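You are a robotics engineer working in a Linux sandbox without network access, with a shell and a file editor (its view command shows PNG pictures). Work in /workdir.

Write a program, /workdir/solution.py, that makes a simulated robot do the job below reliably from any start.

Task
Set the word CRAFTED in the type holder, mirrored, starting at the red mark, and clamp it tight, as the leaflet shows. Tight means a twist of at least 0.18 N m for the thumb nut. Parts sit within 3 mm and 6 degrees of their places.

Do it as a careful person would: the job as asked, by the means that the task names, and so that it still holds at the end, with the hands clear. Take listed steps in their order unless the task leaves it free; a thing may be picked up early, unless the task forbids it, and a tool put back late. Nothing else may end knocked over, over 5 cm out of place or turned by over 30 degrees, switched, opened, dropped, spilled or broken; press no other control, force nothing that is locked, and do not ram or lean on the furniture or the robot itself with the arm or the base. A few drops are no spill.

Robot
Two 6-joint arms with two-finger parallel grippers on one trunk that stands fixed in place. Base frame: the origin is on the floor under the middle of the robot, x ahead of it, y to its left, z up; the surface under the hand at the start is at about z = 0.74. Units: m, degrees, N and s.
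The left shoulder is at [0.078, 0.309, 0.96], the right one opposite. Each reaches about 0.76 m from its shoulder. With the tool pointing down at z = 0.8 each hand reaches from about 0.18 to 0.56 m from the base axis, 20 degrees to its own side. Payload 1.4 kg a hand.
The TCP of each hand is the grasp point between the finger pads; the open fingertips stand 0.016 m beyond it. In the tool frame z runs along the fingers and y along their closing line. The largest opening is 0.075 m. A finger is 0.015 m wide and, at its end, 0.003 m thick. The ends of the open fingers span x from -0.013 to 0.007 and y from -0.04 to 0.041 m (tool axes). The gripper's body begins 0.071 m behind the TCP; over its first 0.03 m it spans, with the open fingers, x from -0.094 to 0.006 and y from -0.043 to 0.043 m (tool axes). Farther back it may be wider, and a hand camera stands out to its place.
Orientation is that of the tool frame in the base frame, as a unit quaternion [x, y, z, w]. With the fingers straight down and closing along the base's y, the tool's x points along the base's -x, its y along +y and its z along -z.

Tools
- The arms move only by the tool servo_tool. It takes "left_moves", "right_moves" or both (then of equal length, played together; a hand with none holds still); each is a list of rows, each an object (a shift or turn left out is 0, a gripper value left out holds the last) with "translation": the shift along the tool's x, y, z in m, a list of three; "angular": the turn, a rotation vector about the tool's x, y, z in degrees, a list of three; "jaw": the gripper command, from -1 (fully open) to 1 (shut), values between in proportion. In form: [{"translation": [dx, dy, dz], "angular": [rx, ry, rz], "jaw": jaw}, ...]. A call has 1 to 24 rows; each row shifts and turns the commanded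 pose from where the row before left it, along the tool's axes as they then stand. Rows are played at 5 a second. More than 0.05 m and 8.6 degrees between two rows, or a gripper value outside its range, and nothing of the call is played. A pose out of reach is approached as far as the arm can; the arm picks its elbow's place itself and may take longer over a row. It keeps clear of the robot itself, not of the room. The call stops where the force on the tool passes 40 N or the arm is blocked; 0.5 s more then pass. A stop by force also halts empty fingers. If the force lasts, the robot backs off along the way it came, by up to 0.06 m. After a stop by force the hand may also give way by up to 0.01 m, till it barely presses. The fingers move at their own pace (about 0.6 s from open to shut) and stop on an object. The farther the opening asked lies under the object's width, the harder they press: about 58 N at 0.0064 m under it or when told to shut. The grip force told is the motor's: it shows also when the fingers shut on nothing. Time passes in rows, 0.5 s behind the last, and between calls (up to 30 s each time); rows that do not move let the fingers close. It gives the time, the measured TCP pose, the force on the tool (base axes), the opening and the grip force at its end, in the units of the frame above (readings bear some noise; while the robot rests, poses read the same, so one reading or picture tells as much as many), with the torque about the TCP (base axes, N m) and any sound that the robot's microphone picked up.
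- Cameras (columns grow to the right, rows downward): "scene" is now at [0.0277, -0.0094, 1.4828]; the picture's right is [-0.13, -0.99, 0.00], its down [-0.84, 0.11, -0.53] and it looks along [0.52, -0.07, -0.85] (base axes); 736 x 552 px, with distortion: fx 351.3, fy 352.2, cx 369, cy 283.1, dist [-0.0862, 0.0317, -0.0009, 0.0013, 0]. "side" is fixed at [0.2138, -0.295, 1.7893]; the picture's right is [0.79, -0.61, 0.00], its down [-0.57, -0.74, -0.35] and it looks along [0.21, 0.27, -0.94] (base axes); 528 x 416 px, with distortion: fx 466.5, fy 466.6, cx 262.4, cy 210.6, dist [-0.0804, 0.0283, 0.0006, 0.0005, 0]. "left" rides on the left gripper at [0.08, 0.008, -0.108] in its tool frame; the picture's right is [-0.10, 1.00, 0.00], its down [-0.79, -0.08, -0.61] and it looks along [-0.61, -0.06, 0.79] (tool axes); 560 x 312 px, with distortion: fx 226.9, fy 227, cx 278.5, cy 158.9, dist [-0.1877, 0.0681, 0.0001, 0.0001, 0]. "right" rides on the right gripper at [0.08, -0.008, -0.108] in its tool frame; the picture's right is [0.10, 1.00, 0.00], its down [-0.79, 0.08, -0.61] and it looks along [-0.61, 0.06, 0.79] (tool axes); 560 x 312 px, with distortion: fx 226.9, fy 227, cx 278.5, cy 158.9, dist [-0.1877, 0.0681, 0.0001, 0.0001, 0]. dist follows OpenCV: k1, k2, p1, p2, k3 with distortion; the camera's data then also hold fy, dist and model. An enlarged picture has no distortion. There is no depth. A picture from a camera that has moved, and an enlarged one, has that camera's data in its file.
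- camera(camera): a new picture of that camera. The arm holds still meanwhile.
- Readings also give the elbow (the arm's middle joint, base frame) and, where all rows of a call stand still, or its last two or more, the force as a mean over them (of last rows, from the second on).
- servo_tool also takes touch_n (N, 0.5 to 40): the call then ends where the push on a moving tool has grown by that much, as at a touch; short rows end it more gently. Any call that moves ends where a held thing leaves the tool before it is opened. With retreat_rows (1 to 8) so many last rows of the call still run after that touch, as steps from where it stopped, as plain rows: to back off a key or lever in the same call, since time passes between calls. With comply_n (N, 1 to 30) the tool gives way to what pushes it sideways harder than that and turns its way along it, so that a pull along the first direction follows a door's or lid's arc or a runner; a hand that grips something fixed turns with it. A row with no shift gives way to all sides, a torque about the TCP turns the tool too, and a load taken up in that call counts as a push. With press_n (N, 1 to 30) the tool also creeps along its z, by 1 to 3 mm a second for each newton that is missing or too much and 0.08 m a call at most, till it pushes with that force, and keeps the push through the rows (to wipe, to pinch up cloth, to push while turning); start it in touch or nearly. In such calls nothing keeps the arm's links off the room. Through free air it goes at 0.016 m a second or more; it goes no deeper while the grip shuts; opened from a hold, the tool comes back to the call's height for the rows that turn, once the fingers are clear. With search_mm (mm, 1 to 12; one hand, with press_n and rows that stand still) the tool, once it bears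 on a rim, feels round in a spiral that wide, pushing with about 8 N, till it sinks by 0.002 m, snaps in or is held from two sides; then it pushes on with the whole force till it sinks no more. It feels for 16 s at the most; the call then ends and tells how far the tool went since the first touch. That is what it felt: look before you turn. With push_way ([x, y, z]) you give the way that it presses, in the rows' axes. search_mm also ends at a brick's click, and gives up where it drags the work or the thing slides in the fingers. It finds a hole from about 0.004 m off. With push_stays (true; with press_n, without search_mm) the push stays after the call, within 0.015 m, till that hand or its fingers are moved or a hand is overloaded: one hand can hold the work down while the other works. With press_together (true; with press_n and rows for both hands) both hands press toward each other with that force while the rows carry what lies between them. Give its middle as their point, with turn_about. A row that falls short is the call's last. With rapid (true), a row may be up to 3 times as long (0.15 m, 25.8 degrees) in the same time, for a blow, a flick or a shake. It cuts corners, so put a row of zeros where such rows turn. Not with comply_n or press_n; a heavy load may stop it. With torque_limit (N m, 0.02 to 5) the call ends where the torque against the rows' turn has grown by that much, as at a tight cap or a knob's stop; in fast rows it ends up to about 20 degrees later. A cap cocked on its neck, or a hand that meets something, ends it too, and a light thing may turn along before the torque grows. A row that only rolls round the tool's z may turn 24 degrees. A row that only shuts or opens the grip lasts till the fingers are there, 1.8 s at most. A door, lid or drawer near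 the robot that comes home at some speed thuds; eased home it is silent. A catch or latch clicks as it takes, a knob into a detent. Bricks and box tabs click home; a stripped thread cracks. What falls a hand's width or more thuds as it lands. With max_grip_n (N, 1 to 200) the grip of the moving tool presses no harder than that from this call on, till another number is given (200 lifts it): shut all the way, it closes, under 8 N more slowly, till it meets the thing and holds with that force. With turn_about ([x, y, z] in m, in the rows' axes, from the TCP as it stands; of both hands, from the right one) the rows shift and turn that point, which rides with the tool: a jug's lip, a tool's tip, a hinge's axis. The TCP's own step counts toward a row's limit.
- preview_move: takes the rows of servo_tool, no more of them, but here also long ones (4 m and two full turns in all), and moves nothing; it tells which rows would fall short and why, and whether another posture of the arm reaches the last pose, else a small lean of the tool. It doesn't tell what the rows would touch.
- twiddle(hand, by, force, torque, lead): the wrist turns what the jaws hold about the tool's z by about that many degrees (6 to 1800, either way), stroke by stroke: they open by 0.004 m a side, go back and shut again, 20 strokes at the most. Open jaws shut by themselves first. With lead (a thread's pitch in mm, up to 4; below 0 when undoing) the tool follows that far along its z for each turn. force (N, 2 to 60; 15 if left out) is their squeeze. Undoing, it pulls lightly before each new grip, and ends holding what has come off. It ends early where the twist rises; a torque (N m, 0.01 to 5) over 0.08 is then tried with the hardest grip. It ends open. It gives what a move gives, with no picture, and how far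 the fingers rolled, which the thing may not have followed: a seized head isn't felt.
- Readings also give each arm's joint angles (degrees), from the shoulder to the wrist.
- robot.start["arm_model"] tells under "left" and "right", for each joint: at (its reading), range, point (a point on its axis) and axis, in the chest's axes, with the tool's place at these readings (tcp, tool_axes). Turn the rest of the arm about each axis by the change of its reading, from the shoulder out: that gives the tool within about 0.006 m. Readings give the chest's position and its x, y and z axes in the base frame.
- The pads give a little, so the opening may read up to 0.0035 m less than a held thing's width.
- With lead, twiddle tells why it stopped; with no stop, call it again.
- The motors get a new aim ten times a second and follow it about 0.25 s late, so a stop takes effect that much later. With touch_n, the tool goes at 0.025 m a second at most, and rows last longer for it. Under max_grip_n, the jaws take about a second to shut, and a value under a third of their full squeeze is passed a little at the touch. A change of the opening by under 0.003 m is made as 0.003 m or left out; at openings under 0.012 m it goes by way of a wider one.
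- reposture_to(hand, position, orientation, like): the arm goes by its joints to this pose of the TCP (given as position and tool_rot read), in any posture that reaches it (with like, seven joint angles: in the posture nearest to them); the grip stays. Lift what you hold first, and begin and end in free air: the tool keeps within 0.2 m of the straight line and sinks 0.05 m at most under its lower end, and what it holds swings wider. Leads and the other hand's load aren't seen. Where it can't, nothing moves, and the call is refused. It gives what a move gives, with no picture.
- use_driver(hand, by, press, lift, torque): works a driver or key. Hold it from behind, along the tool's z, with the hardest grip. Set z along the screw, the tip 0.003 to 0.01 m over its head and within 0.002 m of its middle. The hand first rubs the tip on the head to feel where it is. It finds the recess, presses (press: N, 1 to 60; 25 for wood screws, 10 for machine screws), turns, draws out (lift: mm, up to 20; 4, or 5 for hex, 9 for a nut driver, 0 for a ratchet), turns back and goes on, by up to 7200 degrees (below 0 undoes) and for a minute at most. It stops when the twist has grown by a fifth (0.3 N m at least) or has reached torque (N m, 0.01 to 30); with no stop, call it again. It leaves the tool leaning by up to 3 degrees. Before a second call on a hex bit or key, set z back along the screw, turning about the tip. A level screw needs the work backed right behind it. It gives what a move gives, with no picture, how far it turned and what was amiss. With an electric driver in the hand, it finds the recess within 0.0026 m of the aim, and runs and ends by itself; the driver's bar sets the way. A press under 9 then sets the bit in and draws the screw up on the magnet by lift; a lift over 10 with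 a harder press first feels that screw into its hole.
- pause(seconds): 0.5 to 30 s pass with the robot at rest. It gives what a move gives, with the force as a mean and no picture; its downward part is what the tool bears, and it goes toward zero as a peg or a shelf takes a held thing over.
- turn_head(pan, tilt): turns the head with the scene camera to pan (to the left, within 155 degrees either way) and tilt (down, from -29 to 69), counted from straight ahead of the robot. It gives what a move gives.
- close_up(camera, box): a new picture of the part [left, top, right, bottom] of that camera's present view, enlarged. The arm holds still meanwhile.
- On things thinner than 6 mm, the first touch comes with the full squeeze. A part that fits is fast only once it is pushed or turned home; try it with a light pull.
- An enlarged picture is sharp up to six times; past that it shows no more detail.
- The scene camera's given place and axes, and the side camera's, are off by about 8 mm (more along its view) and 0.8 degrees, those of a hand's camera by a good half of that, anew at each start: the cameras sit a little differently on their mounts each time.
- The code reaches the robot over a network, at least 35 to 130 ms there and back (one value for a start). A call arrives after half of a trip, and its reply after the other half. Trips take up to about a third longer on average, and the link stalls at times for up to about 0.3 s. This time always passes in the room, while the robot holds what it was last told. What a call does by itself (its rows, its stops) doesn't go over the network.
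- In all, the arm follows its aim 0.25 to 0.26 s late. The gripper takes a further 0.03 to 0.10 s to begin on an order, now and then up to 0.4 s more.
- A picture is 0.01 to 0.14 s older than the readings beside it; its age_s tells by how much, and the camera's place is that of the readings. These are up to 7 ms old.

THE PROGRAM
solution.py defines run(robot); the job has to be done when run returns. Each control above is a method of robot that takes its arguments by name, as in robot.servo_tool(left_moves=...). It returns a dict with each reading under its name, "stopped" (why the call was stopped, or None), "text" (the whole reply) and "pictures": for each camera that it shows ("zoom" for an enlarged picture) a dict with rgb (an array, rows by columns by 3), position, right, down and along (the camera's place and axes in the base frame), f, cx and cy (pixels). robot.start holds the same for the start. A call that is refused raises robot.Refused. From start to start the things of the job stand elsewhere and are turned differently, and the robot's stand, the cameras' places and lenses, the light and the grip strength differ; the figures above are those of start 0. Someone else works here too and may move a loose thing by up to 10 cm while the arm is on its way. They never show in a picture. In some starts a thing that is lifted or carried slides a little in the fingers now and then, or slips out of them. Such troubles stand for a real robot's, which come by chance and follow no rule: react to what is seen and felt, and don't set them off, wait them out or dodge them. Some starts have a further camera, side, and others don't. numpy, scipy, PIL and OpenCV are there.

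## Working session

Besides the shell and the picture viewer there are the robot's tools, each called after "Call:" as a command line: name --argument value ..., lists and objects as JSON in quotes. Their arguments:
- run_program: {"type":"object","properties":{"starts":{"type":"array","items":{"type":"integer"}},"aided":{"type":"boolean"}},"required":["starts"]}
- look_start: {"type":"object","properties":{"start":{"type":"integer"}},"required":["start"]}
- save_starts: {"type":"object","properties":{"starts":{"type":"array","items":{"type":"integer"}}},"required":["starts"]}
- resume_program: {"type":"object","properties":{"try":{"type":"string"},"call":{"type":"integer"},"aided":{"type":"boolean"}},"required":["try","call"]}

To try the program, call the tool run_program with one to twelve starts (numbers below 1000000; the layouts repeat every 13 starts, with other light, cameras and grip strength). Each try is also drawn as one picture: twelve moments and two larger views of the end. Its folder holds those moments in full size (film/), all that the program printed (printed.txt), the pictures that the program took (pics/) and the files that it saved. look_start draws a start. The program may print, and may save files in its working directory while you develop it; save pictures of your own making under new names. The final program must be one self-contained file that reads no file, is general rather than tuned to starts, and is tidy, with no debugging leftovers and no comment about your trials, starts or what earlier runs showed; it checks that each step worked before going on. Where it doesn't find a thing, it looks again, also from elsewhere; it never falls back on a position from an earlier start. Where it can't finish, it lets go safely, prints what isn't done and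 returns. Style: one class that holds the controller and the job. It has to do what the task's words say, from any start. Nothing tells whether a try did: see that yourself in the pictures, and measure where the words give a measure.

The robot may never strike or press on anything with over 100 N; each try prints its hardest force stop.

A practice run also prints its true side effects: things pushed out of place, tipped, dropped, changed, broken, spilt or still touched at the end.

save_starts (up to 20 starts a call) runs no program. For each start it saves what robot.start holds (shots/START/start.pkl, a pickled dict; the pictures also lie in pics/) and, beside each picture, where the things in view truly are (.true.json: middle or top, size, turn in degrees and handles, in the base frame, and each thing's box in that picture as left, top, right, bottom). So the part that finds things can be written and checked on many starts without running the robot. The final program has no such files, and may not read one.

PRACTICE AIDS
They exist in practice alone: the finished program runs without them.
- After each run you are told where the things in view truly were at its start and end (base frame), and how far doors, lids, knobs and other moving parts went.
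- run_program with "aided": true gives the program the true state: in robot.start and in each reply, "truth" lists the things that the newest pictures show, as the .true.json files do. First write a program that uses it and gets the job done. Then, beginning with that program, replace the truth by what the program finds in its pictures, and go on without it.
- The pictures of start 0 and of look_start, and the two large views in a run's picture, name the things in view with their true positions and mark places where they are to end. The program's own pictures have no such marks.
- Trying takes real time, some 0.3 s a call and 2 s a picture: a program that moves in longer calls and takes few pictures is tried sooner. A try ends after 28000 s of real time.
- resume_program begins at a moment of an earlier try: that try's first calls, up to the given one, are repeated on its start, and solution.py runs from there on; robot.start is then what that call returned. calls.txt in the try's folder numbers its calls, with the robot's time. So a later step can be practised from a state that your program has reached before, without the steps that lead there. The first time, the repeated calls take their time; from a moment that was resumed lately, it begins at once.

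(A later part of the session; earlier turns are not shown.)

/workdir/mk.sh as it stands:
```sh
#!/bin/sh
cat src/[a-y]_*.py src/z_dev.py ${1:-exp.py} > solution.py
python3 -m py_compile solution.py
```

```bash
cd /workdir && cat src/h_hands.py
```

```text
    # ------------------------------------------------------------ taking and putting

    def check_face(self, item, view):
        """Make sure from close by that a standing letter is the one it was taken for, and turned as it seemed."""
        if item.name in GLYPHS and item.stance == "upright":
            face = apply(item.T, [0, 0, 0.03])
            match = read_face(view, face, face[2], 0.002, item.name)
            self.note("face", item.name, match.name, match.score, wrap(match.yaw - yaw_of(item.T)))
            if match.score > 0.55 and (match.name != item.name or abs(wrap(match.yaw - yaw_of(item.T))) > 45):
                setback(f"the {item.name} reads as something else from close by")

    def close_in(self, arm, item, grip):
        """Bring the open fingers round a thing, looking and correcting until they are at the grip."""
        for attempt in range(6):
            if not self.settle(arm, self.joints_for(arm, item.T @ grip), 0.0018, 0.0013):
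                setback(f"something stops the hand above the {item.name}")
            if not self.look(arm, item, 0.005, self.glance(arm, middle_of(item), 1.5 if item.name == "plate" else 3.5)):
                setback(f"the {item.name} isn't between the fingers")
            miss = gap(item.T @ grip, self.tool(arm))[:3] / (1 + 0.12 * attempt + 0.5 * (item.stance in LYING))
            self.note2("take", item.name, (miss * 1e3).round(1))
            if abs(miss[2]) < 0.0013 and np.linalg.norm(miss[:2]) < 0.002:
                return
        setback(f"the fingers don't get to the {item.name}")

    def take(self, arm, item, grip):
        """Pick a thing up; grip is the tool's pose in the thing's frame. Fingers that catch a piece's wide foot try again higher."""
        least, most = width_across(item, item.T @ grip)
        item.sure = False
        self.failed_grips.append(item.T @ grip)
        self.hover(arm, self.joints_for(arm, item.T @ grip), jaw=jaw_for(most + 2 * SPARE))
        view = self.glance(arm, middle_of(item), 1.5 if item.name == "plate" else 2.4)
        if not self.look(arm, item, 0.018, view):
            setback(f"the {item.name} isn't where it was")
        self.check_face(item, view)
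        for rise in (0.0, 0.0025):
            self.close_in(arm, item, inv(item.T) @ shifted(item.T @ grip, rise * UP))
            self.set_jaw(arm, 0, max_grip_n=40)
            if arm.opening < most + 0.001:
                break
            self.note("opening", arm.opening, least, most)
            self.relax(arm)
            self.set_jaw(arm, most + 2 * SPARE)
        if not least - 0.004 < arm.opening < most + 0.001:
            self.note("opening", arm.opening, least, most)
            setback(f"the grip on the {item.name} is wrong")
        arm.held, arm.hold, arm.hold_known = item, hold_on(item, self.tool(arm)), False
        item.T = self.tool(arm) @ arm.hold
        self.loose = [other for other in self.loose if other is not item]
        self.relax(arm)
        self.move(arm, self.upwards(arm, 0.02, 0.005))
        if arm.opening < least - 0.004:
            setback(f"the {item.name} slipped out")
        self.failed_grips = []

    def lower(self, arm, depth):
        """Go down by depth and a little more; gives how much of the depth is left, below 0 if nothing bears the hand."""
        start = fk(arm.base, arm.read)[2, 3]
        self.move(arm, self.upwards(arm, -depth - 0.008, 0.003))
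        return depth - (start - fk(arm.base, arm.read)[2, 3])

    def let_go(self, arm):
        self.relax(arm)
        self.set_jaw(arm, min(arm.opening + 2 * SPARE, 0.075))
        arm.held = None
        self.move(arm, self.upwards(arm, 0.03, 0.006))

    def feasible(self, arm, tool):
        """Whether the hand can bring what it holds to this pose of the tool."""
        return np.isfinite(self.reach_cost(arm, tool[None]) + self.tightness(tool[None], arm.opening, arm.held, 0.002))[0]

    def set_down(self, arm, rest):
        """Put the held thing down at about this pose. If it has slid in the fingers, the hand turns to make up for it where it can."""
        tool = rest @ inv(arm.hold)
        self.travel(arm, self.joints_for(arm, tool))
        if self.look_at_held(arm, self.glance(arm, self.tool(arm)[:3, 3], 1.3 if arm.held.name == "plate" else 3)):
            tool = rest @ inv(arm.hold) if self.feasible(arm, rest @ inv(arm.hold)) else tool
        feet = [apply(T, arm.held.form.corners)[:, 2].min() for T in (rest, tool @ arm.hold)]
        self.settle(arm, lifted(arm.base, self.joints_for(arm, tool), 0.008 + feet[0] - feet[1]))
        if self.lower(arm, 0.008) < -0.005:
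            self.lower(arm, 0.0)
        if arm.held.name == "nut":
            self.nut_rests.insert(0, tool @ arm.hold)
        self.let_go(arm)

    # ------------------------------------------------------------ setting things in the holder

    def offset(self, arm, place):
        """The held thing's pose as seen from its place in the holder."""
        return inv(self.holder.T @ place) @ self.tool(arm) @ arm.hold

    def sight_place(self, arm):
        """Measure the holder and the held thing in one picture."""
        view = self.glance(arm, (self.tool(arm) @ arm.hold)[:3, 3], 1.3 if arm.held.name == "plate" else 2.0)
        if not self.look_at_held(arm, view):
            setback(f"the {arm.held.name} isn't in the fingers as it should be")
        if not self.look(arm, self.holder, 0.008, view):
            setback("the holder isn't where it was")

    def line_up(self, arm, place, height, tolerance):
        """Hold the thing at a height over its place in the holder, within a tolerance along and across the slot."""
        marks = np.array([(-STUD_AT, 0, 0), (STUD_AT, 0, 0)]) * MM * (arm.held.name == "plate")
        for attempt in range(8):
            if not self.feasible(arm, shifted(self.holder.T @ place, 0.003 * UP) @ inv(arm.hold)):
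                setback(f"the {arm.held.name} can't be set the way it is held")
            self.settle(arm, self.joints_for(arm, shifted(self.holder.T @ place, height * UP) @ inv(arm.hold)), min(tolerance), 0.002)
            self.sight_place(arm)
            offset = self.offset(arm, place)
            self.note("line_up", arm.held.name, gap(pose(), offset))
            if np.all(np.abs(apply(offset, marks) - marks)[:, :2] < np.multiply(tolerance, 1 + 0.12 * attempt)) and lean_of(offset) < 3 + attempt / 2:
                return
        setback(f"the {arm.held.name} doesn't line up")

    def slide(self, arm, by):
        """Lead the held piece along the slot towards the red mark."""
        self.relax(arm)
        tool = self.tool(arm)
        start = self.joints_for(arm, tool) - arm.read
        steps = between(np.zeros(3), self.holder.T[:3, 0] * by - 0.001 * UP, int(by / 0.002) + 1)
        self.move(arm, [self.joints_for(arm, shifted(tool, step)) - start for step in steps])

    def set_piece(self, arm, place):
        """Lower the held piece into the slot beside the last one and slide it up to that."""
        name = arm.held.name
        for _ in range(4):
            if name == SPACER:
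                self.line_up(arm, place, 0.033, (0.001, 0.0015))
            self.line_up(arm, place, 0.015, (0.001 if name == SPACER else 0.003, 0.0009))
            left = self.lower(arm, self.offset(arm, place)[2, 3])
            self.note("lowered", left)
            if left < 0.004:
                self.slide(arm, packed(name)[0, 3] - place[0, 3] + 0.008)
                return self.let_go(arm)
            self.relax(arm)
        setback(f"the {name} doesn't go into the slot")

    def set_plate(self, arm, place):
        """Lower the held plate over the row and the studs until the fingertips rest on the holder."""
        self.line_up(arm, place, 0.0195, (0.002, 0.002))
        for _ in range(6):
            self.line_up(arm, place, 0.0145, (0.0008, 0.0008))
            left = self.lower(arm, self.offset(arm, place)[2, 3])
            self.sight_place(arm)
            offset = self.offset(arm, place)
            self.note("lowered", left, gap(pose(), offset))
            if left < 0.004 and lean_of(offset) < 3:
                return self.let_go(arm)
            self.relax(arm)
        setback("the plate doesn't go over the studs")

    def set_nut(self, arm, place):
        """Put the held nut on its stud. Where it lands on the stud's top, that known height corrects its seen distance."""
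        for _ in range(8):
            self.line_up(arm, place, 0.0075, (0.0008, 0.0008))
            self.lower(arm, self.offset(arm, place)[2, 3] - 0.002)
            self.sight_place(arm)
            seen = self.offset(arm, place)[:3, 3]
            ray = self.offset(arm, place)[:3, :3] @ (inv(arm.hold) @ arm.eye)[:3, 3]
            height = seen[2] - ray[2] * (seen[:2] @ ray[:2]) / (ray[:2] @ ray[:2])
            self.note("nut lowered", (seen * 1e3).round(1), height)
            if height < -0.003:
                arm.hold, arm.refuge = arm.hold @ NUT_OVER, arm.refuge @ NUT_OVER
                setback("the nut slides over the thread, so it is upside down")
            if height < 0.0016 and np.linalg.norm(seen[:2]) < 0.0025:
                return self.let_go(arm)
            step = ray / ray[2] * np.clip((STUD_TOP - THREAD_START) * MM - seen[2], -0.002, 0.002)
            arm.hold = arm.hold @ pose(step @ self.offset(arm, place)[:3, :3])
            self.relax(arm)
        setback("the nut doesn't go on its stud")

    def entry(self, name):
        """Where in the holder a piece is lowered: some way from the last one, as far as there is room."""
        edge = apply(inv(self.holder.T), self.row[-1].T[:3, 3])[0] / MM - WIDTHS[self.row[-1].name] / 2 if self.row else SLOT_END
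        return pose(np.array([max(edge - 6 - WIDTHS[name] / 2, (edge - SLOT_END) / 2), 0, SLOT_FLOOR]) * MM)

    def advance(self, item, place, finish):
        """Make one move with a thing: to its place in the holder, where finish sets it, or else to a free spot. False if there is none."""
        goal, top = self.holder.T @ place, apply(item.T, item.form.corners)[:, 2].max()
        for item.floor in FLOORS[FLOORS < top - 0.002]:
            if move := self.plan_plate(item, goal) if item is self.plate else self.plan(item, goal, finish is not None):
                break
        else:
            item.sure = False
            return False
        arm = move.arm
        self.note("advance", item.name, item.stance, arm.name, "direct" if move.rest is None else (move.rest[:2, 3].round(2), round(yaw_of(move.rest))), self.joints_for(arm, item.T @ move.grip).round().tolist())
        self.take(arm, item, move.grip)
        arm.refuge = self.refuge(arm, item)
        if move.rest is not None:
            self.set_down(arm, move.rest)
            self.detours += 1
            return True
        self.hover(arm, self.joints_for(arm, self.holder.T @ place @ inv(arm.hold)))
        if item.name != "plate":
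            self.look_at_held(arm, self.glance(arm, self.tool(arm)[:3, 3], 3.5))
        self.sight_place(arm)
        finish(arm, place)
        return True

    # ------------------------------------------------------------ tightening

    def sweep(self, plan, start, end, sink=0.0):
        """Joints that turn the fingers round the nut from one heading to another, sinking meanwhile."""
        steps = between(np.array([start, 0]), np.array([end, sink]), int(abs(end - start) / 7.6) + 1)
        return [self.joints_for(plan.arm, shifted(self.stroke_pose(plan.nut, yaw, plan.tilt), -depth * UP)) for yaw, depth in steps]

    def sight_nut(self, plan, reach):
        """Measure the holder and the nut on its stud; gives the nut's height in the holder (mm)."""
        view = self.glance(plan.arm, plan.nut.T[:3, 3], 2.0)
        if not (self.look(plan.arm, self.holder, reach, view) and self.look(plan.arm, plan.nut, 0.003, view)):
            setback("the nut isn't on its stud")
        return (inv(self.holder.T) @ plan.nut.T)[2, 3] / MM

    def wind_back(self, plan):
        """Bring the open fingers round the nut to the beginning of a stroke; gives the nut's height."""
        arm = plan.arm
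        self.move(arm, self.sweep(plan, heading(-self.tool(arm)[:3, 0]), plan.first))
        height = self.sight_nut(plan, 0.005)
        for _ in range(3):
            start, = self.sweep(plan, plan.first, plan.first)
            if np.linalg.norm(gap(fk(arm.base, start), fk(arm.base, arm.read))[:3]) < 0.003:
                break
            self.settle(arm, start)
            height = self.sight_nut(plan, 0.005)
        return height

    def grip_nut(self, arm, force):
        self.set_jaw(arm, 0, max_grip_n=force)
        if not 0.021 < arm.opening < 0.029:
            self.note("opening", arm.opening)
            setback("the grip on the nut is wrong")

    def run_down(self, plan):
        """Spin the nut down in quick strokes under a light grip, until it is near the plate or sinks no more."""
        heights, stroke = [self.wind_back(plan)], (plan.first - plan.last) / 360
        while heights[-1] > NUT_DOWN and (len(heights) < 6 or heights[-6] - heights[-1] > 2 * stroke):
            self.grip_nut(plan.arm, 25)
            self.move(plan.arm, self.sweep(plan, plan.first, plan.last, 0.002))
            self.set_jaw(plan.arm, NUT_ROOM)
            heights.append(self.wind_back(plan))
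        self.note("heights", np.round(heights, 1).tolist())

    def feel_stroke(self, plan, stride):
        """One stroke under the full grip, in steps that get small as it resists. Gives the greatest twist beyond the joints' friction."""
        arm, yaw, twists = plan.arm, plan.first - 12, [0.0]
        self.move(arm, self.sweep(plan, plan.first, yaw))
        friction = np.clip(self.reply[arm.name + "_torque"][2], 0.06, 0.2)
        self.grip_nut(arm, 200)
        while yaw > plan.last and twists[-1] < TWIST and sum(twist > 0.1 for twist in twists) < 16:
            step = stride if twists[-1] < 0.08 else 3
            self.move(arm, self.sweep(plan, yaw, yaw - step))
            yaw -= step
            twists.append(self.reply[arm.name + "_torque"][2] - friction)
        self.note("twists", friction, np.round(twists[1:], 2).tolist())
        self.relax(arm)
        self.set_jaw(arm, NUT_ROOM)
        return max(twists)

    def screw_down(self, side):
        """Turn a nut down its stud until it is tight on the plate."""
        plan = self.plan_strokes(self.nuts[side]) or setback("no hand can turn the nut")
        arm = plan.arm
        self.hover(arm, self.sweep(plan, plan.first, plan.first)[0], jaw=jaw_for(NUT_ROOM))
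        self.sight_nut(plan, 0.018)
        self.turning = plan.nut
        self.settle(arm, self.sweep(plan, plan.first, plan.first)[0])
        self.run_down(plan)
        for _ in range(int(1800 / (plan.first - plan.last))):
            twist = self.feel_stroke(plan, 3 if side in self.tight else 7)
            height = self.wind_back(plan)
            self.note("stroke", twist, height)
            if twist > 0.8 * TWIST:
                if height > NUT_DOWN + 0.7:
                    setback("the nut binds before it is down")
                return self.tight.append(side)
        setback("the nut doesn't get tight")

    # ------------------------------------------------------------ the order of the work

    def missing(self):
        """The steps that aren't done yet, in their order."""
        steps = [f"set the {name}" for name in ROW[len(self.row):]] + ["put the plate on"] * (not self.plate_on)
        return steps + ["put a nut on"] * (2 - len(self.nuts)) + ["tighten a nut"] * (len(TIGHTENING) - len(self.tight))

    def next_step(self):
        """Make the next move of the job. What lies on the holder and doesn't belong there yet is cleared away first."""
        if len(self.nuts) == 2:
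            self.screw_down(TIGHTENING[len(self.tight)])
            return
        self.tight = []
        if len(self.row) < len(ROW):
            place, finish = self.entry(ROW[len(self.row)]), self.set_piece
            item = self.find(ROW[len(self.row)], self.holder.T)
        elif not self.plate_on:
            place, finish = pose([0, 0, (PLATE_SEAT + 3) * MM]), self.set_plate
            item = self.plate or self.look_around() or self.plate or setback("the plate is not to be seen")
        else:
            place, finish = pose([(-1 if 1 in self.nuts else 1) * STUD_AT * MM, 0, THREAD_START * MM]), self.set_nut
            item = self.find_nut(self.holder.T @ place)
        strays = [other for other in self.loose if other is not item and other.name != "unknown" and other.support > 0.5 and self.on_holder(other, 0)]
        if not any(self.advance(other, place, None) for other in strays) and not self.advance(item, place, finish):
            setback(f"no hand can get at the {item.name}")

    def free_hands(self):
        """Put down what a hand still holds, and open fingers that are shut on something."""
        for arm in self.arms:
            if arm.held and arm.opening > 0.006 and arm.refuge is not None:
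                rest, arm.refuge = arm.refuge, None
                self.relax(arm)
                self.set_down(arm, rest)
            elif arm.held or self.reply[arm.name + "_gripper_force"] > 5:
                self.let_go(arm)

    def work(self):
        """Go on step by step until a look at the table shows the job done, or too many steps in a row have brought nothing."""
        fewest, relapses = len(self.missing()), 0
        while self.stalls < PATIENCE:
            detours = self.detours
            try:
                self.free_hands()
                self.survey()
                self.note("survey", len(self.missing()), [(item.name, item.stance[0], round(item.support, 2)) for item in self.loose if item.stance != "upright" or not item.sure])
                if not self.missing():
                    return
                if len(self.missing()) < fewest:
                    fewest, self.stalls, self.detours, detours = len(self.missing()), 0, 0, 0
                elif len(self.missing()) > fewest and relapses < 3:
                    fewest, relapses = len(self.missing()), relapses + 1
                for arm in self.arms:
                    self.calibrate(arm)
                self.next_step()
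            except (InterruptedError, self.robot.Refused) as trouble:
                print(f"Looking again, as {trouble}.")
            self.stalls += self.detours == detours or self.detours > 4
        self.give_up()

    def give_up(self):
        """Leave the hands empty and clear, and tell what isn't done."""
        for _ in range(4):
            with suppress(InterruptedError, self.robot.Refused):
                self.free_hands()
                for arm in self.arms:
                    self.park(arm)
        print("Not done:", ", ".join(self.missing()) or "the last look at the work")
```

```bash
cd /workdir && cat src/z_dev.py exp.py exp_drop2.py lg.sh mkr.sh mkp.sh exp_res.tpl
```

```text
import pickle, time, sys, builtins
LOG = []


def print(*a):
    LOG.append(" ".join(map(str, a)))
    with open("log.txt", "a") as f:
        f.write(LOG[-1] + "\n")


plain_locate = locate


def locate(view, form, T, spread, covers, reach, axis=UP):
    r = plain_locate(view, form, T, spread, covers, reach, axis)
    Dev.found = r
    with open("looks.pkl", "ab") as f:
        pickle.dump(dict(call=view.call, viewT=view.T, form=form, T=T, spread=spread, covers=covers, reach=reach, axis=axis, found=r, by=sys._getframe(1).f_code.co_name), f)
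    return r


np.set_printoptions(precision=2, suppress=True, linewidth=200)


def overlay(view, parts, covers=()):
    im = view.rgb[:, :, ::-1].astype(np.uint8).copy()
    for k, (form, T) in enumerate(parts):
        idx = visible_edges(view, form, T, covers)
        for p in project(view, apply(T, form.points[idx]))[::2]:
            cv2.circle(im, (int(p[0] * 16), int(p[1] * 16)), 8, [(255, 0, 255), (0, 255, 255), (255, 255, 0)][k % 3], -1, cv2.LINE_AA, 4)
    return im


class Dev(Typesetter):
    count = 0
    calls = 0
    loud = False
    truth = []

    def note(self, *a):
        out = []
        for v in a:
            if isinstance(v, np.ndarray) and v.shape == (6,):
                v = np.r_[v[:3] * 1e3, np.degrees(v[3:])].round(1)
            out.append(round(v, 4) if isinstance(v, float) else v)
        print(f"[{self.calls} t{self.reply['t']:.0f}]", *out)

    def note2(self, *a):
        if self.loud or a[0] in ("stud", "take", "plate") or (a[0] == "row" and a[1] in ROW[len(self.row):][:1] and len(self.row) >= self.known - 1): self.note(*a)

    known = 0

    def survey(self):
        self.known = len(self.row) + 1
        super().survey()
        if self.overview is not None:
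            v = self.overview; im = v.rgb[:, :, ::-1].astype(np.uint8).copy()
            for it in self.obstacles():
                h = cv2.convexHull(project(v, apply(it.T, it.form.corners)).astype(np.int32))
                cv2.polylines(im, [h], True, (255, 0, 255))
                if it in self.loose: cv2.putText(im, it.name[:2], tuple(map(int, h[:, 0].min(0) - [0, 3])), 0, 0.4, (255, 255, 255))
            cv2.imwrite(f"v{self.calls:04d}_survey.jpg", im)
        self.dump(f"s{self.calls}.pkl")

    def call(self, control, **k):
        self.calls += 1
        if self.calls > 1800:
            self.calls = 0
            self.verdict()
            raise SystemError("too long")
        r = super().call(control, **k)
        if r.get("truth"):
            self.truth = r["truth"]
        extra = {a: b for a, b in r.items() if control not in ("close_up", "camera") and not a.startswith(("left_", "right_", "chest", "head", "text", "pictures", "truth", "stop")) and a != "t" and "allow a turn" not in a}
        if extra:
            self.note("EXTRA", control, str(extra)[:300])
        if r.get("stopped"):
            self.note("STOP", control, r["stopped"])
        if "sound" in r.get("text", "") or "heard" in r.get("text", ""):
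            self.note("SOUND", [l for l in r["text"].split("\n") if "sound" in l or "heard" in l])
        return r

    def snap(self, tag, view, parts, covers=()):
        self.count += 1
        cv2.imwrite(f"v{self.calls:04d}_{tag}.jpg", overlay(view, parts, covers), [cv2.IMWRITE_JPEG_QUALITY, 90])

    def inspect(self, item, name):
        super().inspect(item, name)
        new = self.loose[-1]
        t = self.true_of(new)
        self.note("inspected", name, new.name, new.stance, round(new.support, 2), "lean", round(lean_of(new.T)), round(middle_of(new)[2], 3), t and (t["name"][-8:], t["centre"][2], t.get("tilt")))

    def true_of(self, item):
        m = middle_of(item)
        c = [t for t in self.truth if "board" not in t["name"] and "centre" in t]
        return min(c, key=lambda t: np.linalg.norm(m - t["centre"])) if c else None

    def look(self, arm, item, reach, view):
        before, tool = item.T, self.tool(arm)
        r = super().look(arm, item, reach, view)
        view.T = self.tool(arm) @ arm.eye
        t = self.true_of(item) if item is not self.holder else None
        if t:
            last = self.__dict__.setdefault("lasts", {}).get(t["name"])
            if last and last[0] > self.calls - 14 and np.linalg.norm(np.subtract(last[1], t["centre"])) > 0.0015:
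                self.note("MOVED", t["name"], (np.subtract(t["centre"], last[1]) * 1e3).round())
            self.lasts[t["name"]] = (self.calls, t["centre"])
        if self.loud or not r or self.found.support < 0.58: self.note("look", arm.name[0], item.name, "ok" if r else "FAIL", round(self.found.support, 2), self.found.count, "item", gap(before, item.T), "tool", gap(tool, self.tool(arm)))
        self.snap("look_" + item.name, view, [(self.assembly(item), item.T)], self.covers(arm, item))
        return r

    def look_at_held(self, arm, view):
        tool, item = self.tool(arm), arm.held
        before = arm.hold
        r = super().look_at_held(arm, view)
        if self.loud or not r or np.linalg.norm(gap(before, arm.hold)[:3]) > 0.002: self.note("held", item.name, "ok" if r else "FAIL", round(self.found.support, 2), gap(before, arm.hold))
        self.snap("held_" + item.name, view, [(item.form, tool @ arm.hold)], self.covers(arm, item))
        return r

    def dump(self, name="state.pkl"):
        d = {k: v for k, v in self.__dict__.items() if k not in ("robot", "reply", "efforts", "overview")}
        v = self.overview
        d["overview"] = v and (dict(rgb=v.rgb.astype(np.uint8), f=v.f, cx=v.centre[0], cy=v.centre[1]), v.T)
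        pickle.dump(d, open(name, "wb"))

    def zoom(self, *a):
        view = super().zoom(*a)
        view.call = self.calls
        return view

    def verdict(self):
        self.head_view(OVERVIEW, 1.3)
        h = [t for t in self.truth if t["name"] == "type holder"]
        out = []
        for t in self.truth * bool(h):
            p = apply(inv(flat([*h[0]["centre"][:2], TABLE], h[0]["yaw"])), t["centre"]) / MM
            if abs(p[0]) < 125 and abs(p[1]) < 35 and t is not h[0]:
                out.append(f"{t['name'].split()[-1]}({p[0]:.0f},{p[1]:.0f},{p[2]:.0f})")
        self.note("end", " ".join(out))
        troubles = [l[18:-1] for l in LOG if l.startswith("Looking again")]
        builtins.print(f"cpu {time.process_time():.0f}; setbacks {len(troubles)}: " + "; ".join(f"{t} x{troubles.count(t)}" for t in dict.fromkeys(troubles))[:400], [l for l in LOG if l.startswith("Not done")])

    @classmethod
    def load(cls, robot, path, calls=0):
        J = cls.__new__(cls)
        J.__dict__.update(pickle.load(open("/workdir/runs/" + path, "rb")))
        J.robot, J.reply = robot, robot.start
        J.overview = J.overview and view_of(*J.overview)
        for k, v in Typesetter(Record(start=pickle.load(open("/workdir/shots/0/start.pkl", "rb")))).__dict__.items():
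            J.__dict__.setdefault(k, v)
        for item in J.obstacles():
            item.floor = FLOORS[0]
        if "t" not in J.reply:
            J.call("pause", seconds=0.5)
        return J

    def resync(self):
        for arm in self.arms:
            p, r = self.reply[arm.name + "_position"], self.reply[arm.name + "_tool_rot"]
            arm.aim = self.reading(arm.name); arm.goal = ik(arm.base, arm.aim); arm.way = np.zeros(6); arm.lag = LAG_ON.copy(); arm.slack = np.zeros(6)
            self.call("reposture_to", hand=arm.name, position=p, orientation=r)

    def tell(self, tag, arm):
        r = self.reply
        lines = [l for l in r["text"].split("\n") if not l.startswith(("left_", "right_", "chest", "head", "t:", "truth")) and "allow a turn" not in l]
        self.note(tag, (self.tool(arm)[:3, 3] * 1e3).round(1), r[arm.name + "_ft_force"], r[arm.name + "_torque"], arm.opening, arm.read.round(1).tolist(), " | ".join(lines)[:420])

    def peek(self, names, tag="peek", point=None):
        v = self.head_view(self.holder.T[:3, 3] if point is None else point, 5.5)
        self.snap(tag, v, [])
        self.note([(t["name"], t["centre"], t.get("yaw"), t.get("tilt")) for t in self.truth if any(n in t["name"] for n in names) and apart(t["centre"], self.holder.T) < 0.15])

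    def follow(self, arm, path, jaw=None, **options):
        before = arm.read
        r = super().follow(arm, path, jaw, **options)
        with open("moves.pkl", "ab") as f:
            pickle.dump(dict(arm=arm.name, before=before, path=np.array(path), way=arm.way, lag=arm.lag, read=arm.read, held=arm.held and arm.held.name,
                             by=sys._getframe(2).f_code.co_name), f)
        return r


def run(robot):
    J = Dev(robot)
    J.work()
    J.verdict()


class Dropper(Dev):
    def plan_drops(self):
        self.rng = np.random.default_rng(int(abs(self.reply["left_position"][1]) * 1e4))
        self.drops = list(self.rng.choice(list(WORD), 3, replace=False)) + ["spacer", "nut"]
        self.armed = None

    def take(self, arm, item, grip):
        super().take(arm, item, grip)
        if item.name in self.drops:
            self.drops.remove(item.name)
            self.armed = self.rng.uniform(0.25, 1.15)

    def play(self, arm, rows, **options):
        if self.armed is None or not arm.held:
            return super().play(arm, rows, **options)
        k, self.armed = min(int(self.armed * len(rows)), len(rows) - 1), None
        n = len(rows)
        rows = rows[:k + 3]
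        rows[k]["jaw"] = jaw_for(arm.opening + 0.008)
        super().play(arm, rows, **options)
        self.set_jaw(arm, 0)
        arm.goal, arm.way = arm.read, np.zeros(6)
        self.aim_afresh(arm)
        self.note("DROP", arm.held.name, k, n, arm.opening)
        return "dropped it"


def run(robot):
    J = Dropper(robot)
    J.plan_drops()
    J.work()
    J.verdict()
#!/bin/sh
# lg.sh run_start [pattern-to-drop]
grep -v "EXTRA close_up" runs/$1/log.txt | sed 's/out of reach, approached as far as the arm can/OOR/; s/EXTRA servo_tool//' | grep -v "${2:- face }" | cut -c1-${W:-190}
#!/bin/sh
sed "s#GOAL#$2#; s#STATE#$1#" exp_res.tpl > exp_tmp.py && ./mk.sh exp_tmp.py
#!/bin/sh
sed "s#FRACTION#$2#; s#STATE#$1#" exp_plate.tpl > exp_tmp.py && ./mk.sh exp_tmp.py


class Done(Exception):
    pass


class Short(Dev):
    def survey(self):
        super().survey()
        if len(self.missing()) <= GOAL:
            raise Done


def run(robot):
    J = Short.load(robot, "STATE")
    J.calls = 0
    J.loose, J.overview = [], None
    J.resync()
    with suppress(Done):
        J.work()
    J.verdict()
```

```bash
cd /workdir && ./mk.sh
```

```text
(no output)
```

Call:
run_program --starts '[36,37,38,39,40,41,42,43]' --aided true

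```text
start 36: the program ran to its end; ended at 2119 s after 1047 calls; force stops 0; side effects: none; picture: runs/037_start36/film.png
truly, at the start (base frame, m): type holder middle [0.497, -0.175, 0.758], turned -90.0 degrees; brass letter c middle [0.559, 0.162, 0.761], turned 116.0 degrees; brass letter r middle [0.661, 0.156, 0.749], turned -80.0 degrees; brass letter a middle [0.432, 0.029, 0.755], turned 78.0 degrees; brass letter f middle [0.596, -0.149, 0.755], turned -6.0 degrees; brass letter t middle [0.556, -0.013, 0.761], turned -50.0 degrees; brass letter e middle [0.43, 0.157, 0.755], turned 171.0 degrees; brass letter d middle [0.67, 0.041, 0.755], turned 103.0 degrees; blank spacer middle [0.637, -0.295, 0.752], turned -154.0 degrees; clamp plate middle [0.575, -0.435, 0.756], turned -90.0 degrees; thumb nut middle [0.505, -0.43, 0.751], turned 90.0 degrees; thumb nut middle [0.403, -0.258, 0.745], turned -64.0 degrees; yellow duster middle [0.541, 0.334, 0.75], its own corners [[0.682, 0.257, 0.741], [0.617, 0.442, 0.741], [0.438, 0.436, 0.743], [0.431, 0.259, 0.741]], 58% lying open; brass letter p middle [0.487, 0.065, 0.761], turned 89.0 degrees; brass letter g middle [0.54, 0.065, 0.761], turned -94.0 degrees
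truly, at the end (base frame, m): type holder middle [0.497, -0.175, 0.758], turned -90.0 degrees; brass letter c middle [0.498, -0.226, 0.765], turned -90.0 degrees; brass letter r middle [0.498, -0.211, 0.765], turned -90.0 degrees; brass letter a middle [0.498, -0.195, 0.765], turned -90.0 degrees; brass letter f middle [0.498, -0.18, 0.765], turned -90.0 degrees; brass letter t middle [0.498, -0.167, 0.765], turned -90.0 degrees; brass letter e middle [0.498, -0.154, 0.765], turned -90.0 degrees; brass letter d middle [0.498, -0.139, 0.765], turned -90.0 degrees; blank spacer middle [0.498, -0.123, 0.762], turned -89.0 degrees; clamp plate middle [0.498, -0.175, 0.764], turned 90.0 degrees; thumb nut middle [0.498, -0.078, 0.771], turned -16.0 degrees; thumb nut middle [0.498, -0.272, 0.771], turned -165.0 degrees; clamp plate board middle [0.54, -0.435, 0.747], turned -90.0 degrees; yellow duster middle [0.541, 0.334, 0.75], its own corners [[0.682, 0.257, 0.741], [0.617, 0.442, 0.741], [0.438, 0.436, 0.743], [0.431, 0.259, 0.741]], 58% lying open
cpu 342; setbacks 1: the R isn't where it was x1 []

start 37: the program ran to its end; ended at 2044 s after 1024 calls; force stops 0; side effects: none; picture: runs/037_start37/film.png
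truly, at the start (base frame, m): type holder middle [0.48, -0.08, 0.758], turned -83.0 degrees; brass letter c middle [0.553, 0.305, 0.747], turned 80.0 degrees; brass letter r middle [0.557, 0.229, 0.761], turned 34.0 degrees; brass letter a middle [0.483, 0.109, 0.761], turned -159.0 degrees; brass letter f middle [0.562, -0.041, 0.755], turned 2.0 degrees; brass letter t middle [0.519, 0.112, 0.761], turned 87.0 degrees; brass letter e middle [0.47, 0.238, 0.761], turned -96.0 degrees; brass letter d middle [0.67, 0.194, 0.755], turned -157.0 degrees; blank spacer middle [0.56, 0.047, 0.752], turned 92.0 degrees; clamp plate middle [0.575, -0.335, 0.756], turned -90.0 degrees; thumb nut middle [0.505, -0.33, 0.751], turned 90.0 degrees; thumb nut middle [0.4, -0.211, 0.745], turned 131.0 degrees; yellow duster middle [0.541, 0.434, 0.75], its own corners [[0.682, 0.357, 0.741], [0.617, 0.542, 0.741], [0.438, 0.536, 0.743], [0.431, 0.359, 0.741]], 58% lying open; clamp plate board middle [0.54, -0.335, 0.747], turned -90.0 degrees; brass letter p middle [0.468, 0.176, 0.761], turned 87.0 degrees; brass letter g middle [0.521, 0.174, 0.761], turned -96.0 degrees
truly, at the end (base frame, m): type holder middle [0.48, -0.08, 0.758], turned -83.0 degrees; brass letter c middle [0.487, -0.13, 0.765], turned -83.0 degrees; brass letter r middle [0.485, -0.116, 0.765], turned -83.0 degrees; brass letter a middle [0.483, -0.1, 0.765], turned -83.0 degrees; brass letter f middle [0.482, -0.085, 0.765], turned -83.0 degrees; brass letter t middle [0.48, -0.072, 0.765], turned -83.0 degrees; brass letter e middle [0.479, -0.059, 0.765], turned -83.0 degrees; brass letter d middle [0.477, -0.045, 0.765], turned -83.0 degrees; blank spacer middle [0.476, -0.03, 0.763], turned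 97.0 degrees; clamp plate middle [0.481, -0.08, 0.764], turned -84.0 degrees; thumb nut middle [0.47, 0.016, 0.771], turned -1.0 degrees; thumb nut middle [0.492, -0.176, 0.771], turned 51.0 degrees; yellow duster middle [0.541, 0.434, 0.75], its own corners [[0.682, 0.357, 0.741], [0.617, 0.542, 0.741], [0.438, 0.536, 0.743], [0.431, 0.359, 0.741]], 58% lying open; clamp plate board middle [0.54, -0.335, 0.747], turned -90.0 degrees; brass letter p middle [0.468, 0.176, 0.761], turned 87.0 degrees
cpu 243; setbacks 2: the spacer doesn't line up x1; the nut isn't where it was x1 []

start 38: the program ran to its end; ended at 2041 s after 1006 calls; force stops 0; side effects: none; picture: runs/037_start38/film.png
truly, at the start (base frame, m): type holder middle [0.505, -0.083, 0.758], turned -91.0 degrees; brass letter c middle [0.538, 0.257, 0.761], turned 75.0 degrees; brass letter r middle [0.699, 0.245, 0.755], turned -3.0 degrees; brass letter a middle [0.498, 0.07, 0.761], turned 109.0 degrees; brass letter f middle [0.64, -0.01, 0.755], turned -89.0 degrees; brass letter t middle [0.533, 0.105, 0.761], turned 92.0 degrees; brass letter e middle [0.474, 0.26, 0.761], turned 80.0 degrees; brass letter d middle [0.691, 0.203, 0.755], turned 6.0 degrees; blank spacer middle [0.416, -0.138, 0.752], turned 15.0 degrees; clamp plate middle [0.571, -0.348, 0.756], turned -85.0 degrees; thumb nut middle [0.501, -0.349, 0.751], turned 95.0 degrees; thumb nut middle [0.458, -0.382, 0.749], turned 155.0 degrees; clamp plate board middle [0.536, -0.351, 0.747], turned -85.0 degrees; yellow duster middle [0.541, 0.434, 0.75], its own corners [[0.682, 0.357, 0.741], [0.617, 0.542, 0.741], [0.438, 0.536, 0.743], [0.431, 0.359, 0.741]], 58% lying open; brass letter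 p middle [0.477, 0.164, 0.761], turned 92.0 degrees; brass letter g middle [0.529, 0.167, 0.761], turned -91.0 degrees
truly, at the end (base frame, m): type holder middle [0.505, -0.084, 0.758], turned -91.0 degrees; brass letter c middle [0.505, -0.134, 0.765], turned -91.0 degrees; brass letter r middle [0.505, -0.12, 0.765], turned -91.0 degrees; brass letter a middle [0.505, -0.103, 0.765], turned -91.0 degrees; brass letter f middle [0.506, -0.089, 0.765], turned -91.0 degrees; brass letter t middle [0.506, -0.076, 0.765], turned -91.0 degrees; brass letter e middle [0.506, -0.062, 0.765], turned -91.0 degrees; brass letter d middle [0.506, -0.048, 0.765], turned -91.0 degrees; blank spacer middle [0.507, -0.034, 0.762], turned 89.0 degrees; clamp plate middle [0.506, -0.083, 0.764], turned 89.0 degrees; thumb nut middle [0.505, -0.181, 0.771], turned -6.0 degrees; thumb nut middle [0.507, 0.013, 0.771], turned 116.0 degrees; yellow duster middle [0.541, 0.434, 0.75], its own corners [[0.682, 0.357, 0.741], [0.617, 0.542, 0.741], [0.438, 0.536, 0.743], [0.431, 0.359, 0.741]], 58% lying open; clamp plate board middle [0.536, -0.352, 0.747], turned -85.0 degrees; brass letter p middle [0.477, 0.164, 0.761], turned 92.0 degrees
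cpu 239; setbacks 1: the nut isn't between the fingers x1 []

start 39: the program ran to its end; ended at 2312 s after 1016 calls; force stops 0; side effects: none; picture: runs/037_start39/film.png
truly, at the start (base frame, m): type holder middle [0.501, -0.076, 0.758], turned -95.0 degrees; brass letter c middle [0.577, 0.231, 0.761], turned -21.0 degrees; brass letter r middle [0.648, 0.182, 0.755], turned -161.0 degrees; brass letter a middle [0.408, 0.007, 0.755], turned 15.0 degrees; brass letter f middle [0.655, 0.124, 0.755], turned 46.0 degrees; brass letter t middle [0.56, 0.11, 0.761], turned 84.0 degrees; brass letter e middle [0.415, 0.222, 0.755], turned -82.0 degrees; brass letter d middle [0.593, 0.165, 0.761], turned -85.0 degrees; blank spacer middle [0.657, -0.394, 0.752], turned -180.0 degrees; clamp plate middle [0.575, -0.335, 0.756], turned -90.0 degrees; thumb nut middle [0.505, -0.33, 0.751], turned 90.0 degrees; thumb nut middle [0.384, -0.284, 0.745], turned -113.0 degrees; clamp plate board middle [0.54, -0.335, 0.747], turned -90.0 degrees; yellow duster middle [0.541, 0.434, 0.75], its own corners [[0.682, 0.357, 0.741], [0.617, 0.542, 0.741], [0.438, 0.536, 0.743], [0.431, 0.359, 0.741]], 58% lying open; brass letter p middle [0.487, 0.165, 0.761], turned 88.0 degrees; brass letter g middle [0.54, 0.165, 0.761], turned -95.0 degrees
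truly, at the end (base frame, m): type holder middle [0.501, -0.076, 0.758], turned -96.0 degrees; brass letter c middle [0.496, -0.127, 0.765], turned -96.0 degrees; brass letter r middle [0.498, -0.112, 0.765], turned -96.0 degrees; brass letter a middle [0.499, -0.096, 0.765], turned -96.0 degrees; brass letter f middle [0.501, -0.081, 0.765], turned -96.0 degrees; brass letter t middle [0.502, -0.068, 0.765], turned -96.0 degrees; brass letter e middle [0.503, -0.055, 0.765], turned -96.0 degrees; brass letter d middle [0.505, -0.041, 0.765], turned -96.0 degrees; blank spacer middle [0.507, -0.025, 0.763], turned -93.0 degrees; clamp plate middle [0.502, -0.076, 0.764], turned 85.0 degrees; thumb nut middle [0.511, 0.02, 0.771], turned 28.0 degrees; thumb nut middle [0.492, -0.173, 0.771], turned 143.0 degrees; yellow duster middle [0.541, 0.434, 0.75], its own corners [[0.682, 0.357, 0.741], [0.617, 0.542, 0.741], [0.438, 0.536, 0.743], [0.431, 0.359, 0.741]], 58% lying open; clamp plate board middle [0.54, -0.335, 0.747], turned -90.0 degrees; brass letter p middle [0.487, 0.165, 0.761], turned 88.0 degrees
cpu 464; setbacks 0:  []

start 40: the program ran to its end; ended at 1966 s after 964 calls; force stops 0; side effects: none; picture: runs/037_start40/film.png
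truly, at the start (base frame, m): type holder middle [0.515, -0.08, 0.758], turned -90.0 degrees; brass letter c middle [0.551, 0.249, 0.761], turned -28.0 degrees; brass letter r middle [0.746, 0.23, 0.755], turned 95.0 degrees; brass letter a middle [0.39, 0.151, 0.755], turned 16.0 degrees; brass letter f middle [0.588, 0.027, 0.755], turned -92.0 degrees; brass letter t middle [0.506, 0.11, 0.761], turned 32.0 degrees; brass letter e middle [0.472, 0.274, 0.761], turned -179.0 degrees; brass letter d middle [0.676, 0.186, 0.755], turned -99.0 degrees; blank spacer middle [0.393, -0.243, 0.752], turned 161.0 degrees; clamp plate middle [0.574, -0.335, 0.756], turned -90.0 degrees; thumb nut middle [0.504, -0.33, 0.751], turned 90.0 degrees; thumb nut middle [0.286, -0.336, 0.745], turned -81.0 degrees; yellow duster middle [0.541, 0.434, 0.75], its own corners [[0.682, 0.357, 0.741], [0.617, 0.542, 0.741], [0.438, 0.536, 0.743], [0.431, 0.359, 0.741]], 58% lying open; clamp plate board middle [0.539, -0.335, 0.747], turned -90.0 degrees; brass letter p middle [0.483, 0.186, 0.761], turned 92.0 degrees; brass letter g middle [0.535, 0.189, 0.761], turned -91.0 degrees
truly, at the end (base frame, m): type holder middle [0.516, -0.08, 0.758], turned -90.0 degrees; brass letter c middle [0.517, -0.131, 0.765], turned -90.0 degrees; brass letter r middle [0.517, -0.116, 0.765], turned -90.0 degrees; brass letter a middle [0.517, -0.1, 0.765], turned -90.0 degrees; brass letter f middle [0.517, -0.085, 0.765], turned -90.0 degrees; brass letter t middle [0.517, -0.072, 0.765], turned -90.0 degrees; brass letter e middle [0.516, -0.059, 0.765], turned -90.0 degrees; brass letter d middle [0.517, -0.045, 0.765], turned -90.0 degrees; blank spacer middle [0.516, -0.031,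 0.762], turned -90.0 degrees; clamp plate middle [0.516, -0.08, 0.764], turned 91.0 degrees; thumb nut middle [0.517, -0.177, 0.771], turned 95.0 degrees; thumb nut middle [0.516, 0.017, 0.771], turned 44.0 degrees; yellow duster middle [0.541, 0.434, 0.75], its own corners [[0.682, 0.357, 0.741], [0.617, 0.542, 0.741], [0.438, 0.536, 0.743], [0.431, 0.359, 0.741]], 58% lying open; clamp plate board middle [0.539, -0.335, 0.747], turned -90.0 degrees; brass letter p middle [0.483, 0.186, 0.761], turned 92.0 degrees; brass letter g middle [0.536, 0.189, 0.761], turned -91.0 degrees
cpu 265; setbacks 0:  []

start 41: the program ran to its end; ended at 2091 s after 1024 calls; force stops 0; side effects: none; picture: runs/037_start41/film.png
truly, at the start (base frame, m): type holder middle [0.503, 0.021, 0.758], turned -91.0 degrees; brass letter c middle [0.52, 0.339, 0.761], turned -93.0 degrees; brass letter r middle [0.691, 0.289, 0.755], turned -115.0 degrees; brass letter a middle [0.404, 0.225, 0.748], turned -109.0 degrees; brass letter f middle [0.563, 0.14, 0.755], turned 61.0 degrees; brass letter t middle [0.498, 0.18, 0.761], turned -8.0 degrees; brass letter e middle [0.485, 0.327, 0.761], turned 22.0 degrees; brass letter d middle [0.573, 0.21, 0.761], turned 171.0 degrees; blank spacer middle [0.566, -0.086, 0.752], turned -63.0 degrees; clamp plate middle [0.575, -0.235, 0.756], turned -90.0 degrees; thumb nut middle [0.505, -0.23, 0.751], turned 90.0 degrees; thumb nut middle [0.43, -0.024, 0.745], turned 42.0 degrees; brass letter p middle [0.459, 0.285, 0.761], turned 81.0 degrees; brass letter g middle [0.512, 0.278, 0.761], turned -102.0 degrees; letter board middle [0.512, 0.278, 0.743], turned -97.0 degrees; clamp plate board middle [0.54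, -0.235, 0.747], turned -90.0 degrees
truly, at the end (base frame, m): type holder middle [0.503, 0.021, 0.758], turned -91.0 degrees; brass letter c middle [0.503, -0.03, 0.765], turned -91.0 degrees; brass letter r middle [0.503, -0.015, 0.765], turned -91.0 degrees; brass letter a middle [0.503, 0.001, 0.765], turned -91.0 degrees; brass letter f middle [0.504, 0.016, 0.765], turned -91.0 degrees; brass letter t middle [0.504, 0.029, 0.765], turned -91.0 degrees; brass letter e middle [0.504, 0.042, 0.765], turned -91.0 degrees; brass letter d middle [0.504, 0.056, 0.765], turned -91.0 degrees; blank spacer middle [0.505, 0.071, 0.762], turned -91.0 degrees; clamp plate middle [0.504, 0.021, 0.764], turned -91.0 degrees; thumb nut middle [0.505, 0.118, 0.771], turned 36.0 degrees; thumb nut middle [0.503, -0.076, 0.771], turned -66.0 degrees; brass letter p middle [0.459, 0.285, 0.761], turned 81.0 degrees; yellow duster middle [0.541, 0.534, 0.75], its own corners [[0.682, 0.457, 0.741], [0.617, 0.642, 0.741], [0.438, 0.636, 0.743], [0.431, 0.459, 0.741]], 58% lying open; brass letter g middle [0.512, 0.278, 0.761], turned -102.0 degrees; letter board middle [0.512, 0.278, 0.743], turned -97.0 degrees
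cpu 269; setbacks 2: the holder is not to be seen x2 []

start 42: the program ran to its end; ended at 2255 s after 1024 calls; force stops 0; side effects: none; picture: runs/037_start42/film.png
truly, at the start (base frame, m): type holder middle [0.524, -0.179, 0.758], turned -91.0 degrees; brass letter c middle [0.523, 0.205, 0.749], turned 2.0 degrees; brass letter r middle [0.738, 0.117, 0.755], turned 106.0 degrees; brass letter a middle [0.413, -0.091, 0.755], turned 79.0 degrees; brass letter f middle [0.562, 0.016, 0.761], turned -119.0 degrees; brass letter t middle [0.534, -0.028, 0.761], turned -14.0 degrees; brass letter e middle [0.485, 0.095, 0.761], turned -120.0 degrees; brass letter d middle [0.587, 0.056, 0.761], turned 4.0 degrees; blank spacer middle [0.399, -0.138, 0.752], turned 95.0 degrees; clamp plate middle [0.575, -0.436, 0.756], turned -89.0 degrees; thumb nut middle [0.505, -0.432, 0.751], turned 91.0 degrees; thumb nut middle [0.416, -0.527, 0.745], turned 121.0 degrees; yellow duster middle [0.541, 0.334, 0.75], its own corners [[0.682, 0.257, 0.741], [0.617, 0.442, 0.741], [0.438, 0.436, 0.743], [0.431, 0.259, 0.741]], 58% lying open; clamp plate board middle [0.54, -0.437, 0.747], turned -89.0 degrees; brass letter p middle [0.487, 0.065, 0.761], turned 89.0 degrees; brass letter g middle [0.54, 0.065, 0.761], turned -94.0 degrees
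truly, at the end (base frame, m): type holder middle [0.524, -0.179, 0.758], turned -91.0 degrees; brass letter c middle [0.524, -0.23, 0.765], turned -92.0 degrees; brass letter r middle [0.524, -0.215, 0.765], turned -92.0 degrees; brass letter a middle [0.524, -0.199, 0.765], turned -92.0 degrees; brass letter f middle [0.525, -0.184, 0.765], turned -92.0 degrees; brass letter t middle [0.525, -0.171, 0.765], turned -92.0 degrees; brass letter e middle [0.525, -0.158, 0.765], turned -92.0 degrees; brass letter d middle [0.526, -0.143, 0.765], turned -92.0 degrees; blank spacer middle [0.526, -0.129, 0.762], turned 89.0 degrees; clamp plate middle [0.524, -0.179, 0.764], turned 88.0 degrees; thumb nut middle [0.522, -0.276, 0.771], turned -12.0 degrees; thumb nut middle [0.527, -0.082, 0.771], turned 20.0 degrees; clamp plate board middle [0.54, -0.437, 0.747], turned -89.0 degrees; yellow duster middle [0.541, 0.334, 0.75], its own corners [[0.682, 0.257, 0.741], [0.617, 0.442, 0.741], [0.438, 0.436, 0.743], [0.431, 0.259, 0.741]], 58% lying open
cpu 526; setbacks 1: the right arm stopped in row 5 (right hand): the held thing left the tool; the commanded pose is now the measured one x1 []

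start 43: the program ran to its end; ended at 26 s after 35 calls; force stops 0; side effects: none; picture: runs/037_start43/film.png
truly, at the start (base frame, m): type holder middle [0.491, -0.081, 0.758], turned -81.0 degrees; brass letter c middle [0.542, 0.257, 0.761], turned 5.0 degrees; brass letter r middle [0.611, 0.257, 0.761], turned 131.0 degrees; brass letter a middle [0.412, 0.043, 0.755], turned 125.0 degrees; brass letter f middle [0.603, -0.04, 0.755], turned -104.0 degrees; brass letter t middle [0.531, 0.102, 0.761], turned 159.0 degrees; brass letter e middle [0.419, 0.133, 0.755], turned -124.0 degrees; brass letter d middle [0.653, 0.156, 0.748], turned 146.0 degrees; blank spacer middle [0.707, -0.307, 0.752], turned 170.0 degrees; clamp plate middle [0.575, -0.365, 0.756], turned -99.0 degrees; thumb nut middle [0.507, -0.349, 0.751], turned 81.0 degrees; thumb nut middle [0.414, -0.254, 0.745], turned 33.0 degrees; brass letter p middle [0.499, 0.157, 0.761], turned 92.0 degrees; brass letter g middle [0.552, 0.16, 0.761], turned -91.0 degrees; letter board middle [0.552, 0.16, 0.743], turned -87.0 degrees; clamp plate board middle [0.541, -0.36, 0.747], turned -99.0 degrees
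truly, at the end (base frame, m): type holder middle [0.491, -0.081, 0.758], turned -81.0 degrees; brass letter c middle [0.542, 0.257, 0.761], turned 5.0 degrees; brass letter r middle [0.611, 0.257, 0.761], turned 131.0 degrees; brass letter a middle [0.412, 0.043, 0.755], turned 125.0 degrees; brass letter f middle [0.603, -0.04, 0.755], turned -104.0 degrees; brass letter t middle [0.531, 0.102, 0.761], turned 159.0 degrees; brass letter e middle [0.419, 0.133, 0.755], turned -124.0 degrees; brass letter d middle [0.653, 0.156, 0.748], turned 146.0 degrees; blank spacer middle [0.707, -0.307, 0.752], turned 170.0 degrees; clamp plate middle [0.575, -0.365, 0.756], turned -99.0 degrees; thumb nut middle [0.507, -0.349, 0.751], turned 81.0 degrees; thumb nut middle [0.414, -0.254, 0.745], turned 33.0 degrees; yellow duster middle [0.541, 0.434, 0.75], its own corners [[0.682, 0.357, 0.741], [0.617, 0.542, 0.741], [0.438, 0.536, 0.743], [0.431, 0.359, 0.741]], 58% lying open; clamp plate board middle [0.541, -0.36, 0.747], turned -99.0 degrees
cpu 2; setbacks 10: the holder is not to be seen x10 ['Not done: set the C, set the R, set the A, set the F, set the T, set the E, set the D, set the spacer, put the plate on, put a nut on, put a nut on, tighten a nut, tighten a nut, tighten a nut']
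```

```bash
cd /workdir && ls runs/037_start43 runs/037_start43/pics | head -60 && cat runs/037_start43/calls.txt | cut -c1-200 | head -20; W=170 ./lg.sh 037_start41 | head -12
```

```text
runs/037_start43:
calls.txt
film
film.png
log.txt
moves.pkl
pics
printed.txt
solution.py

runs/037_start43/pics:
000_left.json
000_left.png
000_right.json
000_right.png
000_scene.json
000_scene.png
000_side.json
000_side.png
008_scene.json
008_scene.png
009_zoom.json
009_zoom.png
011_scene.json
011_scene.png
012_zoom.json
012_zoom.png
014_scene.json
014_scene.png
015_zoom.json
015_zoom.png
017_scene.json
017_scene.png
018_zoom.json
018_zoom.png
020_scene.json
020_scene.png
021_zoom.json
021_zoom.png
023_scene.json
023_scene.png
024_zoom.json
024_zoom.png
026_scene.json
026_scene.png
027_zoom.json
027_zoom.png
029_scene.json
029_scene.png
030_zoom.json
030_zoom.png
032_scene.json
032_scene.png
033_zoom.json
033_zoom.png
035_scene.json
035_scene.png
036_zoom.json
036_zoom.png
037_zoom.json
1 4.4 s servo_tool
2 5.2 s reposture_to
3 8.7 s servo_tool
4 9.4 s reposture_to
5 10.7 s turn_head
6 10.7 s camera
7 10.8 s close_up
8 12.2 s turn_head
9 12.3 s camera
10 12.4 s close_up
11 14.0 s turn_head
12 14.0 s camera
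13 14.1 s close_up
14 15.5 s turn_head
15 15.6 s camera
16 15.7 s close_up
17 17.1 s turn_head
18 17.1 s camera
19 17.2 s close_up
20 18.8 s turn_head
Looking again, as the holder is not to be seen.
Looking again, as the holder is not to be seen.
[15 t12] plate 0.23 0.94 0.754 0.0
[18 t12] survey 14 [('brass', 's', 0.67), ('F', 'u', 0.94)]
[48 t80] advance C upright left direct [8.0, 59.0, 63.0, 64.0, -23.0, 105.0]
[55 t99] take C [1.4 0.2 0.2]
[67 t126] line_up C [-1.   1.4 18.2  0.8  0.1  0. ]
[70 t134] line_up C [-0.3 -0.3 14.3 -0.2  0.1  0. ]
[71 t136] lowered 0.0112
[76 t148] line_up C [-0.3 -0.3 16.2  0.3 -0.  -0.1]
[77 t151] lowered -0.0003
[87 t164] plate 0.23 0.94 0.754 0.0
```

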